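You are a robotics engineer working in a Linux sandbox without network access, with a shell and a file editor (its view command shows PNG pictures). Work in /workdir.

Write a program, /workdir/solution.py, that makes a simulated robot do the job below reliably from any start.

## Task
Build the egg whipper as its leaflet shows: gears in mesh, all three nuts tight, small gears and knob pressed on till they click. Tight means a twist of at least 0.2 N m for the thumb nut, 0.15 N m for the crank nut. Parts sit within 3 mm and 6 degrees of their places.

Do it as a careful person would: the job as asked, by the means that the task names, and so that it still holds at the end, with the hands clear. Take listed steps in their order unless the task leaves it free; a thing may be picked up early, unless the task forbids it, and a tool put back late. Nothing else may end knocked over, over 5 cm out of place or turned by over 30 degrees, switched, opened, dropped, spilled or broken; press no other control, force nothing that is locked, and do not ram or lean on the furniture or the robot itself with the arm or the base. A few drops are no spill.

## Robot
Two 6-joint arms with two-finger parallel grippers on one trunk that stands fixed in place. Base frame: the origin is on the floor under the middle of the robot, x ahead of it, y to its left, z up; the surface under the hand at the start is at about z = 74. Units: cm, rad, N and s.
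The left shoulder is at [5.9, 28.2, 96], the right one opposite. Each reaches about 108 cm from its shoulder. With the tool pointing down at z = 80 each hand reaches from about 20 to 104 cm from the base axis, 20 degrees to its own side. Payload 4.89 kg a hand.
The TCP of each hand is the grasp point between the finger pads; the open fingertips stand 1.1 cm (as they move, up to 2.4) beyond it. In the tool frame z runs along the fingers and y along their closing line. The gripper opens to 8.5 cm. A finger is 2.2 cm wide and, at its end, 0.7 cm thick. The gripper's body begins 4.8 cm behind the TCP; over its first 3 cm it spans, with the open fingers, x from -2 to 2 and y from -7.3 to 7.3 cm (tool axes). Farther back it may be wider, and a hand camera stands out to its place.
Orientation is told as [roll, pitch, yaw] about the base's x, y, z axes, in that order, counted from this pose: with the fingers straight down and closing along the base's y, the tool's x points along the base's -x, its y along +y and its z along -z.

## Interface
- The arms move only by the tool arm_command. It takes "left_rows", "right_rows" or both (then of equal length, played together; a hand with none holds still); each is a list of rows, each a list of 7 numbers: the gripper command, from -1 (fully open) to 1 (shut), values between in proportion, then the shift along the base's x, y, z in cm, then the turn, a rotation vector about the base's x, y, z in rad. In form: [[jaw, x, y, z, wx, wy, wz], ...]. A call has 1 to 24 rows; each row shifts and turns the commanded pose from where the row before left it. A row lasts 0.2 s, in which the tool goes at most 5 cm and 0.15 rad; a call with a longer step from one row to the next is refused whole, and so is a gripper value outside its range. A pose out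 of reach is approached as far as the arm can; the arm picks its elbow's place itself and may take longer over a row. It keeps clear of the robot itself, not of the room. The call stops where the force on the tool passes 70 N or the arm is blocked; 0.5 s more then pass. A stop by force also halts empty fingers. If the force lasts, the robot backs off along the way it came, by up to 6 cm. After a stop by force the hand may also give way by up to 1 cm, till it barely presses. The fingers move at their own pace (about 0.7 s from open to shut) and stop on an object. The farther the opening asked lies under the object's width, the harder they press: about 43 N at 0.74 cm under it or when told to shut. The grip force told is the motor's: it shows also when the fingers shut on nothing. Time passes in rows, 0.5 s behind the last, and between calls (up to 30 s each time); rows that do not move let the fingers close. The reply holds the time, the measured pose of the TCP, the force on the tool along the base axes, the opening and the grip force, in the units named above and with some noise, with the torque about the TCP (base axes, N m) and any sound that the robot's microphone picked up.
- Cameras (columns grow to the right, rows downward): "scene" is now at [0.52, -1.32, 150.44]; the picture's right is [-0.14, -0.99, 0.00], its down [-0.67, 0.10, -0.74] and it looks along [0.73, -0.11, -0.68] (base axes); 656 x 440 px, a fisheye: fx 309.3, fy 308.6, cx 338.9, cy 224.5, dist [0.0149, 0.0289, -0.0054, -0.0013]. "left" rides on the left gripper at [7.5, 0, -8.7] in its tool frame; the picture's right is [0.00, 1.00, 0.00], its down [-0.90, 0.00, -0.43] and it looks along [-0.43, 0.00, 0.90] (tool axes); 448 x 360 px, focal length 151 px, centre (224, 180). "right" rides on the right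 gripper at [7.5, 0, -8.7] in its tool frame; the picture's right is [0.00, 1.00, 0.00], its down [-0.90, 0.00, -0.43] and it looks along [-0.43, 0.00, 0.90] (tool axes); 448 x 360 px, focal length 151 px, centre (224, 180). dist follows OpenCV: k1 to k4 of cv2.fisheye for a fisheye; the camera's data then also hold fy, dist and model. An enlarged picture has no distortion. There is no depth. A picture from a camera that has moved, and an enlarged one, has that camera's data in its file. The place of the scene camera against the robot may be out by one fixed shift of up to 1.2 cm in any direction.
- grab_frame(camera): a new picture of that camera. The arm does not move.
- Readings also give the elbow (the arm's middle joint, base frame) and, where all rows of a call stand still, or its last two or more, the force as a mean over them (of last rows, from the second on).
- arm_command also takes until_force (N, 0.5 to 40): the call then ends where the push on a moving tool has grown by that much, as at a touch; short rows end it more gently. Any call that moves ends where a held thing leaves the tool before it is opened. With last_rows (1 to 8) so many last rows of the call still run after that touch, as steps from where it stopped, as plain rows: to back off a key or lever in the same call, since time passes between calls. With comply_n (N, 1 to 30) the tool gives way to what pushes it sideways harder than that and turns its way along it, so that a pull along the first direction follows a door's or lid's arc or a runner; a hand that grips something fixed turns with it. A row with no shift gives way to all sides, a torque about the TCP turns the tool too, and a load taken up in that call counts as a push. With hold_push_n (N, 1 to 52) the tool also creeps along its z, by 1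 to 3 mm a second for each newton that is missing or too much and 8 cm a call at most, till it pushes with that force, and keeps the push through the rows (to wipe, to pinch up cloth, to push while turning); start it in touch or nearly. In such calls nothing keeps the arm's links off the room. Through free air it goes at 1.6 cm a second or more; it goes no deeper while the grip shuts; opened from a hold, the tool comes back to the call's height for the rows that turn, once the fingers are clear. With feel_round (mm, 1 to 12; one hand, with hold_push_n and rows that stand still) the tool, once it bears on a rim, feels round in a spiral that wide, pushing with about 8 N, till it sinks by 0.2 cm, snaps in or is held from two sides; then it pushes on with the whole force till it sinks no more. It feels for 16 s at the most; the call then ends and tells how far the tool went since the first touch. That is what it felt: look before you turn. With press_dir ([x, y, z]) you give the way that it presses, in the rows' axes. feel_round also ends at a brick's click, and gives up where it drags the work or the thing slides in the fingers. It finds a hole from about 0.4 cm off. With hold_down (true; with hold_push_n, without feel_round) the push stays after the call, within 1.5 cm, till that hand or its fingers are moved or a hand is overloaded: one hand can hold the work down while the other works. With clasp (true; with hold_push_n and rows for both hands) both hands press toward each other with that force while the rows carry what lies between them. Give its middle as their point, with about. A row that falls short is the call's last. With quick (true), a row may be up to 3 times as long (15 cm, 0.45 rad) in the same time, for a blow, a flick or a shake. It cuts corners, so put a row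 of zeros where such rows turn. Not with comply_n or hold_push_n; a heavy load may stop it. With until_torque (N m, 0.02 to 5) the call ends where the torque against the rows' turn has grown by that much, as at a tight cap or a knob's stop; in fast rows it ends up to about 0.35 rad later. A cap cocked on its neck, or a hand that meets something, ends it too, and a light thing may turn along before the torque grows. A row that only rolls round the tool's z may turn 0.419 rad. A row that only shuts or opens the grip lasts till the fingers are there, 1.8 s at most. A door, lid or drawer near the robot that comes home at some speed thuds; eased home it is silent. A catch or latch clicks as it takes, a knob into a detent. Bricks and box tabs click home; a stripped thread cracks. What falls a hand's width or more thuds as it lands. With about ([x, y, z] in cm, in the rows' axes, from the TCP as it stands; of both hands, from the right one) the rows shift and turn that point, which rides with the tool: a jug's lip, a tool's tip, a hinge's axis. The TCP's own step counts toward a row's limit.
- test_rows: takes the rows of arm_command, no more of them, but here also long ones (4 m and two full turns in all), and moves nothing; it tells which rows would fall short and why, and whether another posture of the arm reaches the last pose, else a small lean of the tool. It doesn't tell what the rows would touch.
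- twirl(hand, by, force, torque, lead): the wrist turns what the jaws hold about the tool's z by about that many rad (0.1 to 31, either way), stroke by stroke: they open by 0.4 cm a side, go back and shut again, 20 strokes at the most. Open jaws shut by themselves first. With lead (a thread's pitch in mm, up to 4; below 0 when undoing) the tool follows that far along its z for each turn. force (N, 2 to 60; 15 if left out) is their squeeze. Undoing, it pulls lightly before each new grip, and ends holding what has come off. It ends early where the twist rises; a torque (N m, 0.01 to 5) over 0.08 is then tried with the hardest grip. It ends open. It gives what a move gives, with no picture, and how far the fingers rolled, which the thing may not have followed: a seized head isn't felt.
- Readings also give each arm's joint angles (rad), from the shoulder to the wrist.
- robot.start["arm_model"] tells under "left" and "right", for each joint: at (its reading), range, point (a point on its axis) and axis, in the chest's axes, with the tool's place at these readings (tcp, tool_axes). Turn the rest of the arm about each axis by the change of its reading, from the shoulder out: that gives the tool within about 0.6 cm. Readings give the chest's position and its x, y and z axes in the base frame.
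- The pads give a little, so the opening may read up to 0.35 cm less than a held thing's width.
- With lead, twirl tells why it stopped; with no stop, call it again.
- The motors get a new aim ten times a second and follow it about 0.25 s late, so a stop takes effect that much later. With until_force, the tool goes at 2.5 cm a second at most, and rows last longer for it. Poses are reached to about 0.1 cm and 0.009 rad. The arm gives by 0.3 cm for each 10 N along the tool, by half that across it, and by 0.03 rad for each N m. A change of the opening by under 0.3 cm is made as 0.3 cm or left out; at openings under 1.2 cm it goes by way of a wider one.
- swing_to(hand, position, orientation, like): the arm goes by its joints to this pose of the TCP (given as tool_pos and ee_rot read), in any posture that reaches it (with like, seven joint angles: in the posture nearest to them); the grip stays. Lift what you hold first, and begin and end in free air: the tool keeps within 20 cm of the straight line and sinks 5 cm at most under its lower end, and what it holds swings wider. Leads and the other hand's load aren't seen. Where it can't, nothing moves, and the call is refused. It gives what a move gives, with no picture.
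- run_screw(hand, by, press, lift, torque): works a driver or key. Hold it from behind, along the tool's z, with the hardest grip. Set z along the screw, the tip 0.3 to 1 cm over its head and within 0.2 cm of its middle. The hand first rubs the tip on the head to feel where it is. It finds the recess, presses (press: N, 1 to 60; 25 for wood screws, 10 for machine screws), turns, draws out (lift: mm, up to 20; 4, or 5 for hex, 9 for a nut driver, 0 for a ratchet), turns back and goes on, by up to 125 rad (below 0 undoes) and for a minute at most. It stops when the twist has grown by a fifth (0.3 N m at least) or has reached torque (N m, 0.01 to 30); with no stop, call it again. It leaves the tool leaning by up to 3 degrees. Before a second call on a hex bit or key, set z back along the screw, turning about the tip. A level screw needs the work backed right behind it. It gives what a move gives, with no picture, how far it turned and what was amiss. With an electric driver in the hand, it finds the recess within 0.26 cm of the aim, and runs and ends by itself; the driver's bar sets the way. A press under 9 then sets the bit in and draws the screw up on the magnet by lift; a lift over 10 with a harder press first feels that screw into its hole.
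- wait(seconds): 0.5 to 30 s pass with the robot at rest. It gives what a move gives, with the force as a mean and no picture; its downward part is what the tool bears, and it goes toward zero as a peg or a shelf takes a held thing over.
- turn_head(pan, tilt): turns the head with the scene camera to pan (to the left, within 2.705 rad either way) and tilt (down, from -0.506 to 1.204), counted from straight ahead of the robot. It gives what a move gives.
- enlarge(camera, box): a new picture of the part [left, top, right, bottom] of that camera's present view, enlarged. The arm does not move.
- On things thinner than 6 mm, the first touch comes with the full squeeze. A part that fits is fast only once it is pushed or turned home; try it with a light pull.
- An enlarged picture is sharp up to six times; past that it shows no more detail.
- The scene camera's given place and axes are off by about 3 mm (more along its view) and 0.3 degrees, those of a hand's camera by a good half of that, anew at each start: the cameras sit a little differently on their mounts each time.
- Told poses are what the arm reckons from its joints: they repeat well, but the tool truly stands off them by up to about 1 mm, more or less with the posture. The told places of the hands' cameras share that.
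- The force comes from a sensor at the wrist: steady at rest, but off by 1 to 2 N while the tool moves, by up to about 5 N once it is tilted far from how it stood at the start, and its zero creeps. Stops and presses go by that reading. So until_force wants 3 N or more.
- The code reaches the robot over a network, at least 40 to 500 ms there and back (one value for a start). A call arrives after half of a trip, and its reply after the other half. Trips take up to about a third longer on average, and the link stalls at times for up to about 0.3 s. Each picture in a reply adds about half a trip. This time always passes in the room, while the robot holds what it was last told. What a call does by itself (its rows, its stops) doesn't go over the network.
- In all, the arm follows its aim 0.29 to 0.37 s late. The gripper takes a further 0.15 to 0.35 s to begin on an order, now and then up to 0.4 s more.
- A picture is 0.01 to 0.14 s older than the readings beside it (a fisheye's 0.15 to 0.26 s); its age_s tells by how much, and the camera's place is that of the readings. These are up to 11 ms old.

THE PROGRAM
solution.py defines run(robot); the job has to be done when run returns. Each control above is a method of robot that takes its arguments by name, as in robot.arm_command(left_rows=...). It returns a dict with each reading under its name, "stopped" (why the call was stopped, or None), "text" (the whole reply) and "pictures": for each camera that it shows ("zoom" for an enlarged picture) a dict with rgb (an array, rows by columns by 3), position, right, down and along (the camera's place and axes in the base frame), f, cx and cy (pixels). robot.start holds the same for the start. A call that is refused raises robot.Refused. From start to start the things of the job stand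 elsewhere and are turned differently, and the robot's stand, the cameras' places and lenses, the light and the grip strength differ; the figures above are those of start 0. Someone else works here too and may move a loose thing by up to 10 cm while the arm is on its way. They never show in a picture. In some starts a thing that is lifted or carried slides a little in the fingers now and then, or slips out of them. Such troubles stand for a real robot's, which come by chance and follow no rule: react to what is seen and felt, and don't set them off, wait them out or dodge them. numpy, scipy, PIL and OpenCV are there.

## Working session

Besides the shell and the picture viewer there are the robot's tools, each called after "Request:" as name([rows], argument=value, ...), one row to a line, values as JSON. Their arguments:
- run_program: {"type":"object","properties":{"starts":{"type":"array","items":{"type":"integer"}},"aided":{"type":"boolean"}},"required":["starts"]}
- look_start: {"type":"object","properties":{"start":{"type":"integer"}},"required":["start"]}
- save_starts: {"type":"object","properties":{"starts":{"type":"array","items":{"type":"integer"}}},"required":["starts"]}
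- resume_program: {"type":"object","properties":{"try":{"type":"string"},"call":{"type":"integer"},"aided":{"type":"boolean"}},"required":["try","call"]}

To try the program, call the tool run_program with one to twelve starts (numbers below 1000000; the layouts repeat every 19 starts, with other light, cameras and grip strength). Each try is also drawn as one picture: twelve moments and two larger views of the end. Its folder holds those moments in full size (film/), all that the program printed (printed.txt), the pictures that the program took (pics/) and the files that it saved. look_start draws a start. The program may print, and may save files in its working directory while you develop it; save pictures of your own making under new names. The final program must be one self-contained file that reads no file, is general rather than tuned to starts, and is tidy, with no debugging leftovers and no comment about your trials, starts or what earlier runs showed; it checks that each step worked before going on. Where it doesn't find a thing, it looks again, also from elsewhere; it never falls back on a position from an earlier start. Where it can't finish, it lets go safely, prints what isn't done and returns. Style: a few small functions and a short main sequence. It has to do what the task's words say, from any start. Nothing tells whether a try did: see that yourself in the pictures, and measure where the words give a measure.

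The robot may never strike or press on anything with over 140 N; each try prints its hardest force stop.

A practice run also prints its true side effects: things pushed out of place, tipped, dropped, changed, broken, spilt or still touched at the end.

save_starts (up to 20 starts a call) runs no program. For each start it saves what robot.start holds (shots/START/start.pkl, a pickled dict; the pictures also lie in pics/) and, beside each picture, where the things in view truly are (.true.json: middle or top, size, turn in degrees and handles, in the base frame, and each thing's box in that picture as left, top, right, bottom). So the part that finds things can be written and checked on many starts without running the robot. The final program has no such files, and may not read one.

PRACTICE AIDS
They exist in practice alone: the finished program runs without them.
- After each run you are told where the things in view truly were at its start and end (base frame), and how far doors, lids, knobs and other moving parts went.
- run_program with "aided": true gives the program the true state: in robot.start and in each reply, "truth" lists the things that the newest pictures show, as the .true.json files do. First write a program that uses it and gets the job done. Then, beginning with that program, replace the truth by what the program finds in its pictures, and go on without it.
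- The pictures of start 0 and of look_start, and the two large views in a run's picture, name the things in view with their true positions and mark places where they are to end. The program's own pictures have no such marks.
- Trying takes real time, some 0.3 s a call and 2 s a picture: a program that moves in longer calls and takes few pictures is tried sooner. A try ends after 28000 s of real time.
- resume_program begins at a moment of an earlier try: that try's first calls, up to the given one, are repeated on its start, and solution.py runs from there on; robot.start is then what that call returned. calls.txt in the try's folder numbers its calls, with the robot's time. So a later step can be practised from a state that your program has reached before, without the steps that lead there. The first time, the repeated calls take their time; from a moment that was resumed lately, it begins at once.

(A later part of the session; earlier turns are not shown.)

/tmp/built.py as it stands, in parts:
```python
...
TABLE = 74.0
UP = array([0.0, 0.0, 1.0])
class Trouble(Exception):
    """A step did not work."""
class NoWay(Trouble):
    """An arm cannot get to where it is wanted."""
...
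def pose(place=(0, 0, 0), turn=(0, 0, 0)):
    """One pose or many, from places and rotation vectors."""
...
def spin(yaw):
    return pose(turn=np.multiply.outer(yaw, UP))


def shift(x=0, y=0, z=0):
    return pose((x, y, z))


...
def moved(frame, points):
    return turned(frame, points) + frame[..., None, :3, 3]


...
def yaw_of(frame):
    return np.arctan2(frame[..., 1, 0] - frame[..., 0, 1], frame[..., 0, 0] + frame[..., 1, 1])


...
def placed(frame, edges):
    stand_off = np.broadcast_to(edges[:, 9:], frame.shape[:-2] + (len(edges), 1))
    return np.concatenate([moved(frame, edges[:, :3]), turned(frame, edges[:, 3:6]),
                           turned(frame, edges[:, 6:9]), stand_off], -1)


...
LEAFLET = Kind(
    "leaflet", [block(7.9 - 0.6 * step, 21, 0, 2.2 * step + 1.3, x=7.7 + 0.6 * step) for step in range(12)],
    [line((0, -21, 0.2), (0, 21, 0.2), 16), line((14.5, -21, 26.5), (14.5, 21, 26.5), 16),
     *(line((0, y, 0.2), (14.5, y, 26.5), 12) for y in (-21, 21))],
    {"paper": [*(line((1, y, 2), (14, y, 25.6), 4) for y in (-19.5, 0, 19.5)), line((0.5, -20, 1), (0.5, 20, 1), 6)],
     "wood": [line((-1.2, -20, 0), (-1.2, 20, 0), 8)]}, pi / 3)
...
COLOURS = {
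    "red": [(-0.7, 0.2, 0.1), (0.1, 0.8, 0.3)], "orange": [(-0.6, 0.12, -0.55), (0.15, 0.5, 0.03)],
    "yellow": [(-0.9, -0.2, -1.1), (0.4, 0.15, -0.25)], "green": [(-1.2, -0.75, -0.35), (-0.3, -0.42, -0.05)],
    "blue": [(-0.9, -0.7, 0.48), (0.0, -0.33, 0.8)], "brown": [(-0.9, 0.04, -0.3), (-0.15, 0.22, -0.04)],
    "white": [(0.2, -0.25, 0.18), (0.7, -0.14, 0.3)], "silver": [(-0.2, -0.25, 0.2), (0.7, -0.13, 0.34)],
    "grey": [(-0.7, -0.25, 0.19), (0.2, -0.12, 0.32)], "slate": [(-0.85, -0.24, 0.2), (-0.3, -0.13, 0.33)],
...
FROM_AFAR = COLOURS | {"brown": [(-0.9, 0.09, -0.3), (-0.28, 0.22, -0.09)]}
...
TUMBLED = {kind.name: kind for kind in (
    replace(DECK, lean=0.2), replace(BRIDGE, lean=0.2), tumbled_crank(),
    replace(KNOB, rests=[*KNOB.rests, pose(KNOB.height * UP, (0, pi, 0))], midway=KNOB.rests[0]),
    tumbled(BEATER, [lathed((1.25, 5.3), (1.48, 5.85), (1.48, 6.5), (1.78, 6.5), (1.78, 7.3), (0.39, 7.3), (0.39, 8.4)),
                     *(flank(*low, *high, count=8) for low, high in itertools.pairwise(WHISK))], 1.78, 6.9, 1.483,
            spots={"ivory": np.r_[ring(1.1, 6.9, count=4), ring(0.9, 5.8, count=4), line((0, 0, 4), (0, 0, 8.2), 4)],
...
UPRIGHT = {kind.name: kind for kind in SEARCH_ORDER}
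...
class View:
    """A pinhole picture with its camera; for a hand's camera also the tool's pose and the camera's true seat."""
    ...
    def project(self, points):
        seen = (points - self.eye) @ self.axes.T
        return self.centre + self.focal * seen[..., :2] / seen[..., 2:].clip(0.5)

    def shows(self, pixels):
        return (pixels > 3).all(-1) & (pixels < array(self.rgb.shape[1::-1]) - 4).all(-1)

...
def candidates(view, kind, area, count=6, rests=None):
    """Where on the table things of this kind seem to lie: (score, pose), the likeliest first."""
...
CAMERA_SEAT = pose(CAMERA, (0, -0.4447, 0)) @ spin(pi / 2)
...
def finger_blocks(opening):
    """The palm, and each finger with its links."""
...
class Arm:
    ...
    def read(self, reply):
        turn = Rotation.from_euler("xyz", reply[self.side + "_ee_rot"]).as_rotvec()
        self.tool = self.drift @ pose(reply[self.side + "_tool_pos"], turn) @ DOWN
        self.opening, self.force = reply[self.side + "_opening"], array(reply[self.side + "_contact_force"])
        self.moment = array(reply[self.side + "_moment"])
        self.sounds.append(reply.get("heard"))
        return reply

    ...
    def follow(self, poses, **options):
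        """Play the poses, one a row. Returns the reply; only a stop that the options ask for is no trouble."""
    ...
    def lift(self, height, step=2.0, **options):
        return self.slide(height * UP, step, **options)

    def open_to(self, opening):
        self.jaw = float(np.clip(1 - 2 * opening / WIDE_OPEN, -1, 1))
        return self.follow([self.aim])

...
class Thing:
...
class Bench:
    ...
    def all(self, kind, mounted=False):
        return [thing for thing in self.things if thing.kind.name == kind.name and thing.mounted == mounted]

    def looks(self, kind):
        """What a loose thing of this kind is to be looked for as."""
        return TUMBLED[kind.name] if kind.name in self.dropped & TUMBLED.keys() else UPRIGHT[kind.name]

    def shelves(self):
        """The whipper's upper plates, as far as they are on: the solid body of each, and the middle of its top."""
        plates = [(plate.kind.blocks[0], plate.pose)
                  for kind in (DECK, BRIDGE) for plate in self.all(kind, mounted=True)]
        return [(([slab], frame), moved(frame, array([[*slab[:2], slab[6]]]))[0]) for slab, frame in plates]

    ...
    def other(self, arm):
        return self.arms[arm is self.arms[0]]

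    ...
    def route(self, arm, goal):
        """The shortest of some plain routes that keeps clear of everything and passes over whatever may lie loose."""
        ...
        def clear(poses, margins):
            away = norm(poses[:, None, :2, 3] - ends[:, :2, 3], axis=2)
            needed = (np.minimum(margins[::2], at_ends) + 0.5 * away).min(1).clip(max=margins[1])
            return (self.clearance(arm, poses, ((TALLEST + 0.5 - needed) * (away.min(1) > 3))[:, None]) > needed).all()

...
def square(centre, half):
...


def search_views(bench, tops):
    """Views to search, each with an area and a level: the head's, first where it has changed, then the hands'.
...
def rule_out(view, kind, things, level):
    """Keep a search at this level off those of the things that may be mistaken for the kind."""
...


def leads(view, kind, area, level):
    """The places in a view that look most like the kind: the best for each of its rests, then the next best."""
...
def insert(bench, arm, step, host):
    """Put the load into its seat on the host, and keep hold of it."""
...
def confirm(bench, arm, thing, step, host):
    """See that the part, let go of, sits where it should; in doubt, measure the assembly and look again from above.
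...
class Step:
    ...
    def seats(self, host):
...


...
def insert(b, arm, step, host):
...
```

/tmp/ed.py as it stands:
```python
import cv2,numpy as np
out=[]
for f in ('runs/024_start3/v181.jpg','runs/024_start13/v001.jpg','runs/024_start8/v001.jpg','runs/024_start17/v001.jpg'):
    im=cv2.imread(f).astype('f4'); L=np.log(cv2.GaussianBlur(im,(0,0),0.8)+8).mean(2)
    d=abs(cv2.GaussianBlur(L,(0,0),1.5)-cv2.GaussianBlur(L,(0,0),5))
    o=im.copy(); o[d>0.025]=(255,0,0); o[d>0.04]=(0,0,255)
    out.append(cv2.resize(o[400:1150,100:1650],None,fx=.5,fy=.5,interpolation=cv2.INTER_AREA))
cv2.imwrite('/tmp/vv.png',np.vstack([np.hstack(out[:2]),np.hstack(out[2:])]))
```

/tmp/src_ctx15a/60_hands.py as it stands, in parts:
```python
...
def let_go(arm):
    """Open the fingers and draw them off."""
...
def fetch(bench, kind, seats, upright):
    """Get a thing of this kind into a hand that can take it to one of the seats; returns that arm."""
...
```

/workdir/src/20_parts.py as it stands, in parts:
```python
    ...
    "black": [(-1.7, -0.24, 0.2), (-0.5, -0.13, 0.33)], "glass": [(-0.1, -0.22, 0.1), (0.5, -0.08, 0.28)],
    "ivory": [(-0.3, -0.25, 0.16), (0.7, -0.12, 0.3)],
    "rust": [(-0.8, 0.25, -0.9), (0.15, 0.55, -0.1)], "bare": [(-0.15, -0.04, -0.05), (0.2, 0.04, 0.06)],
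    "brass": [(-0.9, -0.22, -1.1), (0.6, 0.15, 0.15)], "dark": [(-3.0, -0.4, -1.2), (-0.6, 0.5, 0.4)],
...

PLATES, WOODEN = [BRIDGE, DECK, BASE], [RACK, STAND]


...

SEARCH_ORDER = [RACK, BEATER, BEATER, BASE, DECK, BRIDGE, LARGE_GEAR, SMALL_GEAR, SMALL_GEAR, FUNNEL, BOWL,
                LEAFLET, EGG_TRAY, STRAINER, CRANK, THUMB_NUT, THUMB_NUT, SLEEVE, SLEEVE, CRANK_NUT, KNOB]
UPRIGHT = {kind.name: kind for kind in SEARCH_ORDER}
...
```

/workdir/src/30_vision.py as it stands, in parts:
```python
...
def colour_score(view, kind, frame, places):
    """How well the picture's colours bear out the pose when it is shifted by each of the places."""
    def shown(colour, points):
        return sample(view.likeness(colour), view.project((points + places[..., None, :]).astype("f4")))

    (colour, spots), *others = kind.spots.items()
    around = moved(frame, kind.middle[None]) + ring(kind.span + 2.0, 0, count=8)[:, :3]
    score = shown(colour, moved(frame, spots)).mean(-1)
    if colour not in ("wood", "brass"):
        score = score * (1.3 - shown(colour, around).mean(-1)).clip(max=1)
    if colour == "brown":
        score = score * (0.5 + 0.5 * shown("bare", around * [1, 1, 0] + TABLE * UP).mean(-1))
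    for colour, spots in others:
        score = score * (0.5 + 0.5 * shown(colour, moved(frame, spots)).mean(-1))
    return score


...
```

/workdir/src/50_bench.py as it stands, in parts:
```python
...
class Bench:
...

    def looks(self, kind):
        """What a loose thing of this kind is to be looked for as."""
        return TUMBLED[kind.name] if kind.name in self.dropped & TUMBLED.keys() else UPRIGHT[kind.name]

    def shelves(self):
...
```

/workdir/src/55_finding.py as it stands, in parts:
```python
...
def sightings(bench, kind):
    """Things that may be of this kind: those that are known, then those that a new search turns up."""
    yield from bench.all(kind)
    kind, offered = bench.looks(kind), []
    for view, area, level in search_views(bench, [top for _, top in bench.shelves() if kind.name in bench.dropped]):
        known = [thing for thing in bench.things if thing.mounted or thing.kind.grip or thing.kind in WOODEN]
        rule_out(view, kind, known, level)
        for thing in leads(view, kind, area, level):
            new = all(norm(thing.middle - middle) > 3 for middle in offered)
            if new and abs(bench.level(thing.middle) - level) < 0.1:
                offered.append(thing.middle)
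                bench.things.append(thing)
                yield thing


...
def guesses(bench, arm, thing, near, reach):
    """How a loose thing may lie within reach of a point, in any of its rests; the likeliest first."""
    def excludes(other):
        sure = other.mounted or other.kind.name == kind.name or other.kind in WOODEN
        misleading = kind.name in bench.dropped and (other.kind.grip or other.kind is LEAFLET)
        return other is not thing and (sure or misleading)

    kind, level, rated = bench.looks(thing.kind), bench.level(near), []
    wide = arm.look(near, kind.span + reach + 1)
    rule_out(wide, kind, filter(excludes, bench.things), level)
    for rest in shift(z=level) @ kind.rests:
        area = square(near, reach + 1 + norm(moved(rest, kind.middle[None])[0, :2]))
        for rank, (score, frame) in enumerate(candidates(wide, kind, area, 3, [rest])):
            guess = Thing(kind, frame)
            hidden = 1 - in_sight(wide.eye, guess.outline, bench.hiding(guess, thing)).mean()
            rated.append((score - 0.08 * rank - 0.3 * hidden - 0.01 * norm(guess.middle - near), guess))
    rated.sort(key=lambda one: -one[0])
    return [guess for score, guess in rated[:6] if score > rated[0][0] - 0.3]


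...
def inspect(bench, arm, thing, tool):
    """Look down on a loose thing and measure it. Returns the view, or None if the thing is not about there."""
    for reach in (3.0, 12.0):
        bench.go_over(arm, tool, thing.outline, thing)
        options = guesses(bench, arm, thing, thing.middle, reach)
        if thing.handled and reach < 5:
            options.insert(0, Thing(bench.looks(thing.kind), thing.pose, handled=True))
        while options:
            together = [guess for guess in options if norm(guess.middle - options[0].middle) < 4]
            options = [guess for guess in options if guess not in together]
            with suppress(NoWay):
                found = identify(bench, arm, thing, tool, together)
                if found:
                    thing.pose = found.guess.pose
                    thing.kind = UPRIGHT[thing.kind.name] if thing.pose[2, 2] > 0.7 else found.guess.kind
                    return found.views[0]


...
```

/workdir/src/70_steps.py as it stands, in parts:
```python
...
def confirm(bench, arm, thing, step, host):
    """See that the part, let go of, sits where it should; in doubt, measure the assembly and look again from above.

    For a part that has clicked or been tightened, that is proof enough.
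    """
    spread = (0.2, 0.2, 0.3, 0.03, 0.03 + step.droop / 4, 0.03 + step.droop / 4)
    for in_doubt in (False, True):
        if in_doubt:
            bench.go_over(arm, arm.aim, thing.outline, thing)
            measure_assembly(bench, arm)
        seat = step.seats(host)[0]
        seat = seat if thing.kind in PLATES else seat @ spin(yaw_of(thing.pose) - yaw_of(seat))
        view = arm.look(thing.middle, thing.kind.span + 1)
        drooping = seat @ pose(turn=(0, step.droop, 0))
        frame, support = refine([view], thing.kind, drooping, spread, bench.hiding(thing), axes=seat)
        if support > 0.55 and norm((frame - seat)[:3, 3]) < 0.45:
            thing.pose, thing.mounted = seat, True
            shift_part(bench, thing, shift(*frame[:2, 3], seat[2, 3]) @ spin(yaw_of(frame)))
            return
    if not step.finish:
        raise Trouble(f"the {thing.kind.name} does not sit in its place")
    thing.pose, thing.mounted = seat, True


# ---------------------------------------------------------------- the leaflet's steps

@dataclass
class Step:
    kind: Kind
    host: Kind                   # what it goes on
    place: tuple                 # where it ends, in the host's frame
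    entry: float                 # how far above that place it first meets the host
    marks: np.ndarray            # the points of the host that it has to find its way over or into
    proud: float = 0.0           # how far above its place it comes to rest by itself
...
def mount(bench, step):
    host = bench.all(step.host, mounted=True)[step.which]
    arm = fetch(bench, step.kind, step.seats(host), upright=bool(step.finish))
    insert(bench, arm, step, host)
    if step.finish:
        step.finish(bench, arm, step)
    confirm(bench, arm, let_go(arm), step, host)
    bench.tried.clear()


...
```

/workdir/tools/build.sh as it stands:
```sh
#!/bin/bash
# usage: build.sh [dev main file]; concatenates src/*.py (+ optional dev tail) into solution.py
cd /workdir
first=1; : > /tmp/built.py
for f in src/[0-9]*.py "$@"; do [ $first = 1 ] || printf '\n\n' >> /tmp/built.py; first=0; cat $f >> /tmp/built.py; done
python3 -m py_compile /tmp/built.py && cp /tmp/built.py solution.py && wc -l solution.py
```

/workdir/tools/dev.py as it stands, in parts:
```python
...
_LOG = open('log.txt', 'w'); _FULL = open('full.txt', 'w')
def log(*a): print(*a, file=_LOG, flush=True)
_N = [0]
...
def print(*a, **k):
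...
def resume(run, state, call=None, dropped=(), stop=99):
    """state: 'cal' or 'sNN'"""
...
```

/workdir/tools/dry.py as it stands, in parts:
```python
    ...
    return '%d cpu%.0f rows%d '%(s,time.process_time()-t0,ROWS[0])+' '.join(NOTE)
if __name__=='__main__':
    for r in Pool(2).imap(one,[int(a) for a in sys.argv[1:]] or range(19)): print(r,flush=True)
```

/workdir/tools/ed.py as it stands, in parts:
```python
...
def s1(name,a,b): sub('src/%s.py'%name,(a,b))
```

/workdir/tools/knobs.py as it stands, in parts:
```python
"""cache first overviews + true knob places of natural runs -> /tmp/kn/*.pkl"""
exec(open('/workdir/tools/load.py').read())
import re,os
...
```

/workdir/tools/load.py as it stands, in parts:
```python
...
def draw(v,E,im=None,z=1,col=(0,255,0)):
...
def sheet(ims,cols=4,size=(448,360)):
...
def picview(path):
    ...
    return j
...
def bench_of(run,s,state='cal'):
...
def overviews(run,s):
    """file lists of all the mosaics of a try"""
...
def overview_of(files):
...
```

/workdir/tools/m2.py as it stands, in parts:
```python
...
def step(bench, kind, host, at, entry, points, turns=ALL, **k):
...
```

```bash
cd /workdir; python3 tools/slips.py 34 35 38 43 45 | grep "^     " | awk '{k=$1; if ($2 !~ /^t[0-9]/) k=k" "$2; print k, $(NF-1)}' | sort | uniq -c; grep -h "not in the fingers\|slid out\|has left" runs/0{34,35,38,43,45}_*/log.txt | sort | uniq -c; python3 tools/vv.py 046 158/68 158/69 158/71 157/56 161/59 161/58
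```

```text
      1 beater z94
      1 crank nut z91
      1 crank z79
      1 crank z88
      1 funnel z84
      1 knob z79
      1 knob z86
      1 knob z88
      1 large gear z94
      1 large gear z96
      1 small gear z81
      2 small gear z90
      1 small gear z91
      2 small gear z92
      1 small gear z96
      1 thumb nut z80
      3 thumb nut z89
      1 !! Trouble: the large gear has slid out of the grip.
      1 !! Trouble: the large gear is not in the fingers.
      2 !! Trouble: the small gear is not in the fingers.
```

View /tmp/vv.png

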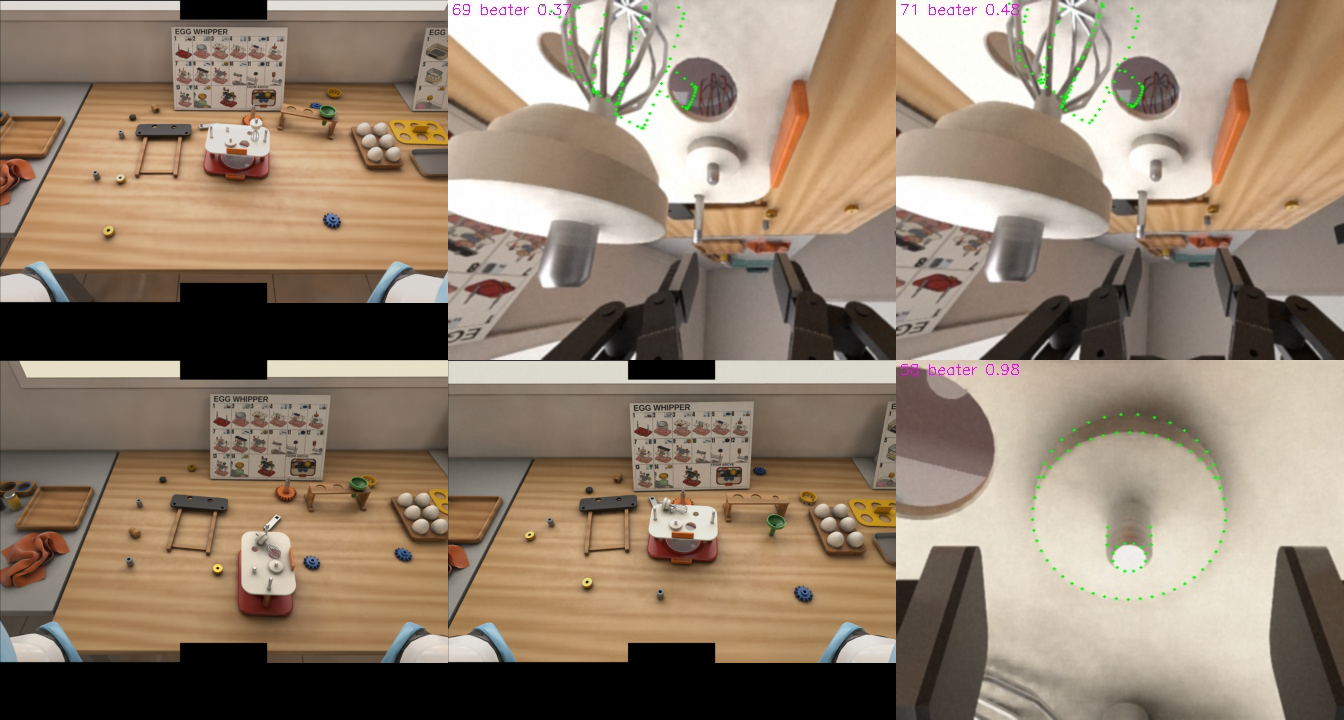

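```bash
cd /workdir; cat tools/ed.py; cat > /tmp/e1.py <<'E'
exec(open('/workdir/tools/ed.py').read())
s1('30_vision', '''    places = places[view.shows(view.project(places + kind.middle * UP))]
    seeds = []
''', '''    places = places[view.shows(view.project(places + kind.middle * UP))]
    if not len(places):
        return []
    seeds = []
''')
s1('40_arm', '''        self.sounds = []
''', '''        self.sounds, self.bumps = [], []     # what it has heard, and where it has run into something
''')
s1('40_arm', '''            if reply["stopped"]:
                if not options:
                    raise Trouble(f"the {self.side} arm stopped: {reply['stopped']}")
                break
''', '''            if reply["stopped"] and options:
                break
            if reply["stopped"]:
                if "left the tool" not in reply["stopped"]:
                    self.bumps.append(self.tool[:3, 3])
                raise NoWay(f"the {self.side} arm stopped: {reply['stopped']}")
''')
s1('50_bench', '''        """Go to the goal; within the wary distance of it, go slowly and stop at a touch."""
        if not self.other(arm).load:
            self.park(self.other(arm))
        poses = self.route(arm, goal)
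        far = len(np.trim_zeros(norm((poses - goal)[:, :3, 3], axis=1) >= wary, "b"))
        if far:
            arm.follow(poses[:far])
        if far < len(poses) and arm.follow(poses[far:], until_force=12)["stopped"]:
            raise Trouble(f"the {arm.side} hand was stopped on its way down")

    def park(self, arm):
        if norm(arm.aim - arm.rest) > 1:
            arm.follow(self.route(arm, arm.rest))
''', '''        """Go to the goal, with the other arm out of the way unless it holds something."""
        if not self.other(arm).load:
            self.park(self.other(arm))
        self.drive(arm, goal, wary)

    def drive(self, arm, goal, wary=0.0):
        """Go to the goal; within the wary distance of it, and near an earlier bump, go slowly and stop at a touch."""
        poses = self.route(arm, goal)
        far = len(np.trim_zeros(norm((poses - goal)[:, :3, 3], axis=1) >= wary, "b"))
        far = min([far] + [i for i in range(far) for bump in arm.bumps if norm(poses[i, :3, 3] - bump) < 15])
        if far:
            arm.follow(poses[:far])
        if far < len(poses) and arm.follow(poses[far:], until_force=12)["stopped"]:
            raise NoWay(f"the {arm.side} hand was stopped on its way")

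    def park(self, arm):
        if norm(arm.aim - arm.rest) > 1:
            self.drive(arm, arm.rest)
''')
s1('55_finding', '''        bench.head_mount = shift(*error)
        for thing in bench.things:
            thing.pose = thing.pose if thing is base else bench.head_mount @ thing.pose
''', '''        bench.head_mount, bench.area = shift(*error), bench.area + error
        for thing in bench.things:
            thing.pose = thing.pose if thing is base else bench.head_mount @ thing.pose
    backs = [leaflet.pose[0, 3] + LEAFLET_ROOM for leaflet in bench.all(LEAFLET)]
    bench.area[1, 0] = min([bench.area[1, 0], *backs]) - WALL_MARGIN
''')
s1('55_finding', '''def overview(bench):''', '''LEAFLET_ROOM = 20.0      # from the leaflet's foot to the wall behind it
WALL_MARGIN = 1.5


def overview(bench):''')
E
python3 /tmp/e1.py; sed -i 's/^def log(\*a): print(\*a, file=_LOG, flush=True)/import builtins as _bi\ndef log(*a): _bi.print(*a, file=_LOG, flush=True)/' tools/dev.py; grep -n "def log" tools/dev.py; grep -h -o "stopped in row [0-9]* ([a-z]* hand): [^;]*" runs/04*/log.txt | sed -E 's/row [0-9]+//; s/[0-9]+ N//; s/(left|right) hand//' | cut -c1-90 | sort | uniq -c | sort -rn | head
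python3 - <<'E'
import json,glob
for s in (156,157,161):
    print(s)
    for f in sorted(glob.glob(f'/workdir/runs/046_start{s}/pics/*_zoom.json'),key=lambda f:int(f.split('/')[-1].split('_')[0])):
        j=json.load(open(f)); n=int(f.split('/')[-1].split('_')[0])
        if j['position'][2]<140 and j['f']<330 and n>90 and n<330: print('  ',n,[round(x,1) for x in j['position']],round(j['f']))
E
```

```text
def sub(p,*pairs):
    p='/workdir/'+p; s=open(p).read()
    for a,b in pairs:
        assert s.count(a)==1,(p,a,s.count(a)); s=s.replace(a,b)
    open(p,'w').write(s)
def between(p,a,b,new):
    p='/workdir/'+p; s=open(p).read(); i=s.index(a); j=s.index(b,i+1) if b else len(s)
    open(p,'w').write(s[:i]+new+s[j:])
def s1(name,a,b): sub('src/%s.py'%name,(a,b))
22:def log(*a): _bi.print(*a, file=_LOG, flush=True)
    598 stopped in  (): FORCE 
     59 stopped in  (): FORCE [('heard', 'snap')]
     36 stopped in  (): the held thing left the tool
     18 stopped in  (): the force on the tool passed its limit at  (the readings are from after th
     13 stopped in  (): it sank and bears again, or is held from two sides
156
   107 [54.1, 1.5, 103.5] 246
   131 [50.7, 3.9, 105.9] 294
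   143 [50.7, 4.0, 95.7] 183
   145 [50.8, 3.9, 101.5] 151
   168 [84.5, -27.1, 100.8] 192
   193 [91.6, 30.7, 95.7] 298
   218 [91.6, 30.9, 95.8] 296
   227 [91.5, 30.7, 96.1] 299
   232 [91.6, 30.8, 95.8] 298
   257 [91.6, 30.9, 95.7] 186
157
   91 [38.4, -15.6, 101.3] 172
   96 [38.4, -15.6, 98.0] 207
   112 [44.0, -11.5, 103.4] 261
   124 [44.1, -11.8, 98.1] 210
   126 [44.1, -11.7, 98.0] 151
   129 [74.0, -51.9, 96.2] 226
   133 [74.0, -51.9, 96.2] 326
   147 [43.9, -11.8, 103.4] 268
   169 [91.4, -45.5, 95.9] 292
   171 [91.5, -45.2, 95.8] 182
   187 [84.0, 6.0, 100.8] 214
   203 [85.0, -36.1, 100.8] 200
   226 [46.1, -9.8, 111.7] 216
   230 [80.2, 18.2, 111.7] 313
   234 [78.2, -12.1, 111.7] 317
   238 [84.9, -29.9, 100.8] 191
   249 [84.2, 40.1, 111.7] 296
   252 [83.9, -38.1, 111.6] 296
   256 [61.8, 13.9, 111.7] 291
   259 [62.1, -12.1, 111.6] 288
   263 [61.9, 40.1, 111.5] 288
   266 [62.0, -38.0, 111.6] 290
   269 [38.2, 13.9, 111.7] 290
   273 [38.0, -12.0, 111.6] 290
   276 [38.0, 39.9, 111.6] 288
   279 [38.0, -38.0, 111.7] 290
   293 [89.5, -43.3, 95.8] 313
   295 [89.6, -43.3, 95.8] 180
   311 [86.0, 12.1, 100.7] 208
   316 [85.8, -39.8, 100.9] 189
   318 [93.2, -44.2, 95.1] 328
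161
   106 [58.4, -1.9, 103.3] 263
   118 [58.4, -1.9, 95.6] 180
   120 [58.4, -1.9, 95.6] 151
   122 [71.1, -0.1, 92.8] 175
   123 [71.1, -0.1, 92.8] 221
   124 [71.1, -0.1, 92.8] 234
   127 [86.0, -42.3, 95.4] 202
   129 [86.0, -42.3, 95.4] 328
   145 [58.4, -1.8, 103.3] 262
   167 [80.5, -29.3, 100.7] 211
   208 [90.6, 23.9, 95.8] 198
   222 [79.8, 13.1, 100.8] 212
   254 [60.2, -4.1, 111.7] 215
   258 [79.9, 17.8, 111.7] 313
   262 [85.9, 21.3, 100.8] 205
   276 [78.0, -11.9, 111.6] 318
   280 [84.1, 40.0, 111.7] 298
   283 [83.9, -38.1, 111.6] 296
   288 [80.4, -21.1, 100.8] 191
   291 [61.9, 14.0, 111.7] 290
   295 [62.0, -12.0, 111.8] 290
   298 [62.0, 40.0, 111.7] 290
   302 [62.1, -38.0, 111.8] 290
   304 [68.7, -48.7, 96.0] 259
   306 [69.7, -53.8, 92.7] 171
   307 [69.7, -53.8, 92.7] 214
   308 [69.7, -53.8, 92.7] 204
   309 [69.7, -53.8, 92.7] 224
   310 [69.7, -53.8, 92.7] 226
   311 [69.7, -53.8, 92.7] 321
   312 [69.7, -53.8, 92.7] 243
   313 [69.7, -53.8, 92.7] 324
   315 [71.7, -47.8, 92.7] 222
   316 [71.7, -47.8, 92.7] 220
   317 [71.7, -47.8, 92.7] 295
   318 [71.7, -47.8, 92.7] 284
   320 [69.7, -49.5, 94.5] 208
   321 [69.7, -49.5, 94.5] 265
   322 [69.7, -49.5, 94.5] 246
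   323 [69.7, -49.5, 94.5] 254
   324 [69.7, -49.5, 94.5] 269
   326 [69.7, -49.5, 94.5] 266
   327 [69.7, -49.5, 94.5] 256
```

```bash
cd /workdir; cat > /tmp/t_deck.py <<'E'
exec(open('/workdir/tools/load.py').read())
COLOURS['any']=FROM_AFAR['any']=[(-9,-9,-9),(9,9,9)]
def handview(run,s,n,side=1):
    st=pickle.load(open(f'/workdir/runs/{run:03d}_start{s}/state_cal.pkl','rb'))
    p=picview(f'/workdir/runs/{run:03d}_start{s}/pics/{n:03d}_zoom.png')
    axes=Rotation.from_matrix(np.c_[p['right'],p['down'],p['along']]); tool=pose(p['position'],axes.as_rotvec())@inv(CAMERA_SEAT)
    return View(p,tool,st['arms'][side][0],finger_blocks(5))
TRUE={156:(48.7,2.2,84.9),157:(50.4,-10.3,85.0),161:(64.5,-1.2,85.3),158:(68.2,-10.4,88)}
if __name__=='__main__':
  T=TUMBLED['beater']; K=replace(T,spots={'wood':T.spots['ivory']})
  ims=[]
  for s,n,state in [(156,143,'s02'),(156,145,'s02'),(157,126,'s01'),(157,226,'s02'),(161,120,'s01'),(161,254,'s02'),(157,'h','s02'),(161,'h','s02')]:
    b=bench_of(46,s,state)
    if n=='h':
        v=overview_of(overviews(46,s)[1]); st=pickle.load(open(f'/workdir/runs/046_start{s}/state_cal.pkl','rb')); v.eye=v.eye+st['head'][:3,3].astype('f4')
    else: v=handview(46,s,n)
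    top=b.shelves()[0][1]; level=top[2]-TABLE
    rule_out(v,T,[t for t in b.things if t.mounted],level); v.cache['wood']=v.open
    t0=time.time(); im=None
    for r,rest in enumerate(shift(z=level)@K.rests):
        C=candidates(v,K,square(top,14),3,[rest])
        print(s,n,r,' | '.join('%.2f d=%.1f'%(sc,norm(moved(f,array([[0,0,4.25]]))[0]-TRUE[s])) for sc,f in C))
        if C and r!=1: im=draw(v,placed(C[0][1],K.edges),im,col=[(255,0,0),0,(0,255,0)][r])
    if n=='h':
        u=v.project(top[None])[0].astype(int); im=im[u[1]-180:u[1]+180,u[0]-224:u[0]+224]
    ims.append(im); print('  t',time.time()-t0)
  sheet(ims)
E
OMP_NUM_THREADS=1 python3 /tmp/t_deck.py
```

```text
156 143 0 0.38 d=15.8 | 0.37 d=13.8 | 0.37 d=14.2
156 143 1 0.37 d=13.4 | 0.37 d=11.4 | 0.37 d=12.9
156 143 2 0.62 d=17.6 | 0.53 d=2.9 | 0.52 d=3.3
  t 4.977519273757935
156 145 0 0.39 d=21.2 | 0.36 d=16.8 | 0.34 d=16.0
156 145 1 0.39 d=20.4 | 0.35 d=16.4 | 0.31 d=12.0
156 145 2 0.53 d=21.5 | 0.52 d=20.9 | 0.47 d=17.1
  t 4.653068542480469
157 126 0 0.33 d=12.4 | 0.31 d=3.4 | 0.31 d=14.6
157 126 1 0.36 d=15.1 | 0.33 d=15.0 | 0.32 d=4.5
157 126 2 0.56 d=13.1 | 0.53 d=12.0
  t 4.749967813491821
157 226 0 0.52 d=8.6 | 0.38 d=14.9 | 0.38 d=17.5
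157 226 1 0.51 d=8.7 | 0.39 d=17.3 | 0.38 d=14.5
157 226 2 0.49 d=18.0 | 0.48 d=18.4 | 0.46 d=16.0
  t 4.98876428604126
161 120 0 0.36 d=11.6 | 0.34 d=7.7 | 0.32 d=10.8
161 120 1 0.33 d=10.8 | 0.33 d=10.0 | 0.31 d=8.6
161 120 2 0.54 d=9.5 | 0.54 d=10.2 | 0.53 d=9.8
  t 4.5912721157073975
161 254 0 0.42 d=8.2 | 0.40 d=7.3 | 0.37 d=6.1
161 254 1 0.40 d=7.5 | 0.39 d=8.5 | 0.37 d=12.5
161 254 2 0.48 d=4.7 | 0.45 d=11.9 | 0.44 d=15.1
  t 5.010336637496948
157 h 0 0.39 d=13.5 | 0.36 d=17.5 | 0.31 d=16.4
157 h 1 0.40 d=14.0 | 0.36 d=18.0 | 0.31 d=16.2
157 h 2 0.52 d=11.3 | 0.51 d=13.1 | 0.49 d=13.5
  t 5.230938196182251
161 h 0 0.32 d=18.9 | 0.30 d=12.9 | 0.30 d=6.5
161 h 1 0.32 d=19.6 | 0.30 d=13.7 | 0.29 d=7.4
161 h 2 0.43 d=8.7 | 0.42 d=12.5 | 0.42 d=13.7
  t 5.121382236480713
```

View /tmp/vv.png

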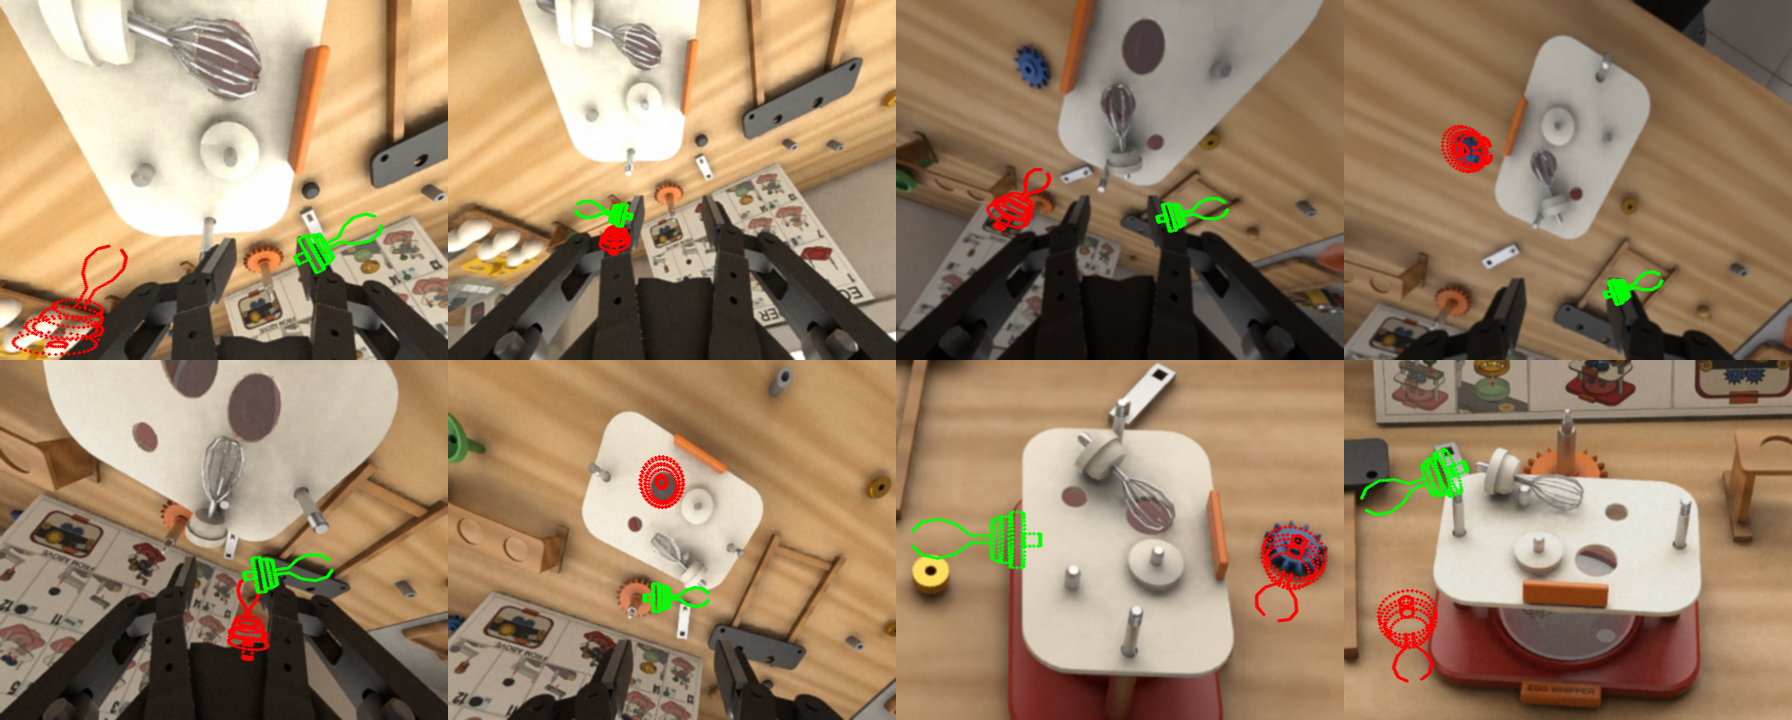

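```bash
cd /workdir; sed -i "s/v.cache\['wood'\]=v.open/v.cache['wood']=v.likeness('ivory')/" /tmp/t_deck.py; OMP_NUM_THREADS=1 python3 /tmp/t_deck.py
```

```text
156 143 0 0.29 d=3.2 | 0.24 d=3.6 | 0.21 d=16.5
156 143 1 0.28 d=4.0 | 0.23 d=14.7 | 0.23 d=17.5
156 143 2 0.46 d=2.9 | 0.40 d=2.6 | 0.38 d=3.1
  t 3.9996683597564697
156 145 0 0.28 d=16.1 | 0.27 d=4.2
156 145 1 0.27 d=15.2 | 0.27 d=5.0 | 0.24 d=4.1
156 145 2 0.54 d=3.5 | 0.51 d=2.6 | 0.43 d=3.4
  t 4.082923173904419
157 126 0 0.32 d=3.8 | 0.30 d=4.1 | 0.28 d=5.4
157 126 1 0.31 d=4.6 | 0.31 d=5.8 | 0.30 d=5.3
157 126 2 0.40 d=3.9 | 0.39 d=1.5 | 0.39 d=3.4
  t 3.4562411308288574
157 226 0 0.30 d=4.2 | 0.30 d=4.0 | 0.29 d=5.1
157 226 1 0.29 d=4.9 | 0.28 d=5.4 | 0.28 d=4.6
157 226 2 0.46 d=3.2 | 0.40 d=3.5 | 0.40 d=1.9
  t 4.56084680557251
161 120 0 0.31 d=4.8 | 0.29 d=11.6 | 0.29 d=5.1
161 120 1 0.29 d=5.5 | 0.29 d=5.2 | 0.28 d=11.9
161 120 2 0.46 d=0.5 | 0.45 d=9.8 | 0.42 d=9.3
  t 4.616014719009399
161 254 0 0.33 d=2.8 | 0.32 d=8.4 | 0.29 d=4.1
161 254 1 0.35 d=12.5 | 0.33 d=3.6 | 0.31 d=8.6
161 254 2 0.44 d=3.1 | 0.40 d=3.6
  t 4.815611124038696
157 h 0 0.28 d=7.8 | 0.27 d=16.0 | 0.27 d=11.5
157 h 1 0.27 d=8.5 | 0.27 d=7.5 | 0.27 d=16.6
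157 h 2 0.33 d=0.9 | 0.31 d=2.3 | 0.31 d=11.1
  t 4.622957229614258
161 h 0 0.29 d=7.1 | 0.28 d=6.5 | 0.27 d=17.4
161 h 1 0.28 d=8.1 | 0.28 d=7.5 | 0.28 d=18.0
161 h 2 0.41 d=0.4 | 0.40 d=17.0
  t 4.574448823928833
```

View /tmp/vv.png

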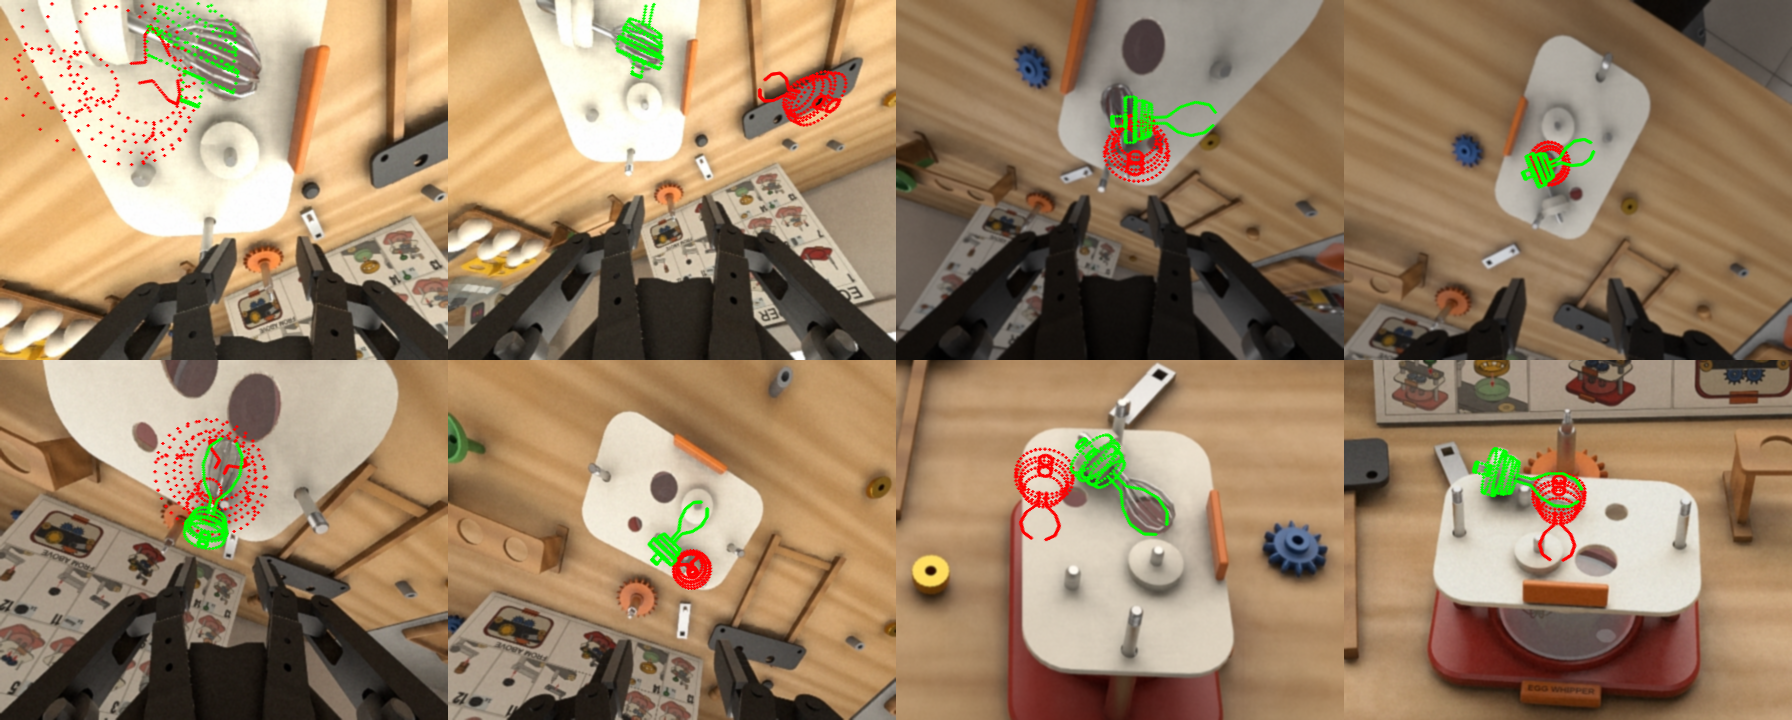

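```bash
cd /workdir; cat > /tmp/e2.py <<'E'
exec(open('/workdir/tools/ed.py').read())
s1('20_parts', '''    "ivory": [(-0.3, -0.25, 0.16), (0.7, -0.12, 0.3)],
''', '''    "ivory": [(-0.3, -0.25, 0.16), (0.7, -0.12, 0.3)], "pale": [(-0.3, -0.25, 0.16), (0.7, -0.12, 0.3)],
''')
s1('20_parts', '''
PLATES, WOODEN =''', '''BLENDING = ("wood", "brass", "pale")     # colours that a thing's surroundings may show as well

PLATES, WOODEN =''')
s1('20_parts', '''
SEARCH_ORDER = [''', '''ON_PLATE = TUMBLED | {"beater": replace(TUMBLED["beater"], spots={"pale": TUMBLED["beater"].spots["ivory"]})}

SEARCH_ORDER = [''')
s1('30_vision', '''    if colour not in ("wood", "brass"):''', '''    if colour not in BLENDING:''')
s1('50_bench', '''    def looks(self, kind):
        """What a loose thing of this kind is to be looked for as."""
        return TUMBLED[kind.name] if kind.name in self.dropped & TUMBLED.keys() else UPRIGHT[kind.name]
''', '''    def looks(self, kind, level=0.0):
        """What a loose thing of this kind is to be looked for as, at this level."""
        upset = kind.name in self.dropped & TUMBLED.keys()
        return (UPRIGHT if not upset else ON_PLATE if level else TUMBLED)[kind.name]
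''')
s1('55_finding', '''    kind, offered = bench.looks(kind), []
    for view, area, level in search_views(bench, [top for _, top in bench.shelves() if kind.name in bench.dropped]):
        known = [thing for thing in bench.things if thing.mounted or thing.kind.grip or thing.kind in WOODEN]
        rule_out(view, kind, known, level)
        for thing in leads(view, kind, area, level):
''', '''    offered = []
    for view, area, level in search_views(bench, [top for _, top in bench.shelves() if kind.name in bench.dropped]):
        known = [thing for thing in bench.things if thing.mounted or thing.kind.grip or thing.kind in WOODEN]
        rule_out(view, bench.looks(kind), known, level)
        for thing in leads(view, bench.looks(kind, level), area, level):
''')
s1('55_finding', '''    kind, level, rated = bench.looks(thing.kind), bench.level(near), []
''', '''    level, rated = bench.level(near), []
    kind = bench.looks(thing.kind, level)
''')
s1('55_finding', '''        if thing.handled and reach < 5:
            options.insert(0, Thing(bench.looks(thing.kind), thing.pose, handled=True))
''', '''        if reach < 5 and (thing.handled or bench.level(thing.middle)):
            options.insert(0, Thing(bench.looks(thing.kind), thing.pose, handled=thing.handled))
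''')
s1('70_steps', '''    thing.pose, thing.mounted = seat, True


# ----''', '''    thing.pose, thing.mounted = seat, True


def fell_into_place(bench, step, host):
    """Whether a part that was lost right over its seat has dropped into it, with nothing more to be done."""
    seat = step.seats(host)[0]
    for thing in bench.all(step.kind):
        if thing.kind is step.kind and not step.finish and norm((thing.pose - seat)[:2, 3]) < 1.5:
            lost, thing.pose = thing.pose, seat @ spin(yaw_of(thing.pose) - yaw_of(seat))
            with suppress(Trouble):
                confirm(bench, min(bench.arms, key=lambda arm: norm(arm.aim - seat)), thing, step, host)
                return True
            thing.pose = lost
    return False


# ----''')
s1('70_steps', '''    arm = fetch(bench, step.kind, step.seats(host), upright=bool(step.finish))
    insert(bench, arm, step, host)
    if step.finish:
        step.finish(bench, arm, step)
    confirm(bench, arm, let_go(arm), step, host)
    bench.tried.clear()
''', '''    if not fell_into_place(bench, step, host):
        arm = fetch(bench, step.kind, step.seats(host), upright=bool(step.finish))
        insert(bench, arm, step, host)
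        if step.finish:
            step.finish(bench, arm, step)
        confirm(bench, arm, let_go(arm), step, host)
    bench.tried.clear()
''')
E
python3 /tmp/e2.py; sed -n '/^def put_back/,/^def free_hands/p' src/60_hands.py; grep -n -E "^#(9[4-9]|100) " -A1 runs/046_start157/full.txt | cut -c1-120 | head -30; sed -n 120,135p runs/046_start157/calls.txt
```

```text
def put_back(bench, arm):
    """Let go of the load where it was taken from, however it hangs in the fingers, or take note that it has fallen."""
    if arm.opening > 0.15 and norm(arm.tool @ arm.hold - arm.source) > 1.0:
        bench.travel(arm, shift(z=5) @ arm.source @ inv(arm.hold))
        feel_down(arm, 5)
    kept, thing = arm.holds(), let_go(arm)
    if not kept:
        thing.settle()
        thing.handled = False


def free_hands(bench):
1124:#94 arm_command time: 172.6
1125-left_tool_pos: [38.14, 53.06, 112.07]
--
1145:#95 arm_command time: 174.0
1146-left_tool_pos: [38.13, 53.05, 112.08]
--
1166:#96 arm_command time: 175.6
1167-left_tool_pos: [38.13, 53.05, 112.08]
--
1189:#97 wait time: 176.8
1190-left_tool_pos: [38.13, 53.05, 112.08]
--
1211:#98 wait time: 177.9
1212-left_tool_pos: [38.13, 53.05, 112.08]
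--
1233:#99 arm_command time: 179.7
1234-left_tool_pos: [38.13, 53.05, 112.08]
--
1256:#100 arm_command time: 181.0
1257-left_tool_pos: [38.14, 53.05, 112.08]
120 207.5 s arm_command
121 212.1 s arm_command
122 212.3 s enlarge
123 212.7 s enlarge
124 213.0 s enlarge
125 214.8 s arm_command
126 215.0 s enlarge
127 216.1 s arm_command
128 216.3 s enlarge
129 222.1 s arm_command
130 223.7 s arm_command
131 224.9 s arm_command
132 225.1 s enlarge
133 228.7 s arm_command
134 229.8 s turn_head
135 230.0 s enlarge
```

```bash
cd /workdir; cat > /tmp/res.py <<'E'
resume('046_start157','s02',132,['beater'],4)
_li = lower_into; _once = []
def lower_into(arm, seat, step):
    if not _once:
        _once.append(1); arm.lift(-5.5, 0.4); arm.open_to(6); arm.lift(3); arm.open_to(0); raise Trouble('dropped into the seat on purpose')
    return _li(arm, seat, step)
E
tools/build.sh tools/dev.py /tmp/res.py; awk 'length>120' src/*.py
```

```text
2051 solution.py
```

Request:
resume_program(try="046_start157", call=132, aided=true)

```text
start 157: the program ran to its end; ended at 417 s after 106 calls; force stops 0; side effects: none; picture: runs/047_start157/film.png
truly, at the start (base frame, cm): whipper base middle [46.1, -10.5, 81.2], turned -3.0 degrees; whipper bowl middle [62.4, -38.4, 77.8], turned -67.0 degrees; gear deck middle [62.6, 11.1, 76.6], turned -97.0 degrees; bridge plate middle [75.5, 9.6, 75.8], turned -97.0 degrees; beater middle [73.9, -51.7, 78.2], turned -155.0 degrees; beater middle [63.0, -25.8, 78.2], turned -67.0 degrees; large gear middle [81.1, -20.8, 78.5], turned -163.0 degrees; spacer sleeve middle [51.5, 28.5, 75.3], turned 60.0 degrees; spacer sleeve middle [75.8, 30.2, 75.3], turned 144.0 degrees; crank arm middle [67.3, -14.6, 75.2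], turned 141.0 degrees; funnel middle [77.4, -43.2, 80.1], turned -88.0 degrees; yolk strainer middle [87.6, -52.1, 74.9], turned 121.0 degrees; small gear middle [54.8, -52.2, 74.8], turned 164.0 degrees; small gear middle [51.9, -24.4, 74.8], turned 57.0 degrees; thumb nut middle [95.8, 13.7, 74.8], turned -114.0 degrees; thumb nut middle [49.3, 3.0, 74.8], turned -175.0 degrees
truly, at the end (base frame, cm): whipper base middle [46.1, -10.5, 81.2], turned -3.0 degrees; whipper bowl middle [46.1, -9.9, 79.4], turned -71.0 degrees; gear deck middle [46.1, -9.9, 84.5], turned -2.0 degrees; bridge plate middle [75.5, 9.6, 75.8], turned -97.0 degrees; beater middle [43.9, -11.9, 81.5], turned -152.0 degrees; beater middle [48.1, -12.0, 81.5], turned -133.0 degrees; large gear middle [81.1, -20.8, 78.5], turned -163.0 degrees; spacer sleeve middle [51.5, 28.5, 75.3], turned 60.0 degrees; spacer sleeve middle [75.8, 30.2, 75.3], turned 144.0 degrees; crank arm middle [67.3, -14.6, 75.2], turned 141.0 degrees; yolk strainer middle [87.6, -52.1, 74.9], turned 121.0 degrees; small gear middle [54.8, -52.2, 74.8], turned 164.0 degrees; small gear middle [51.9, -24.4, 74.8], turned 57.0 degrees; thumb nut middle [95.8, 13.7, 74.8], turned -114.0 degrees; thumb nut middle [49.3, 3.0, 74.8], turned -175.0 degrees; crank nut middle [89.0, 24.1, 74.8], turned -165.0 degrees
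Trouble: dropped into the seat on purpose.
```

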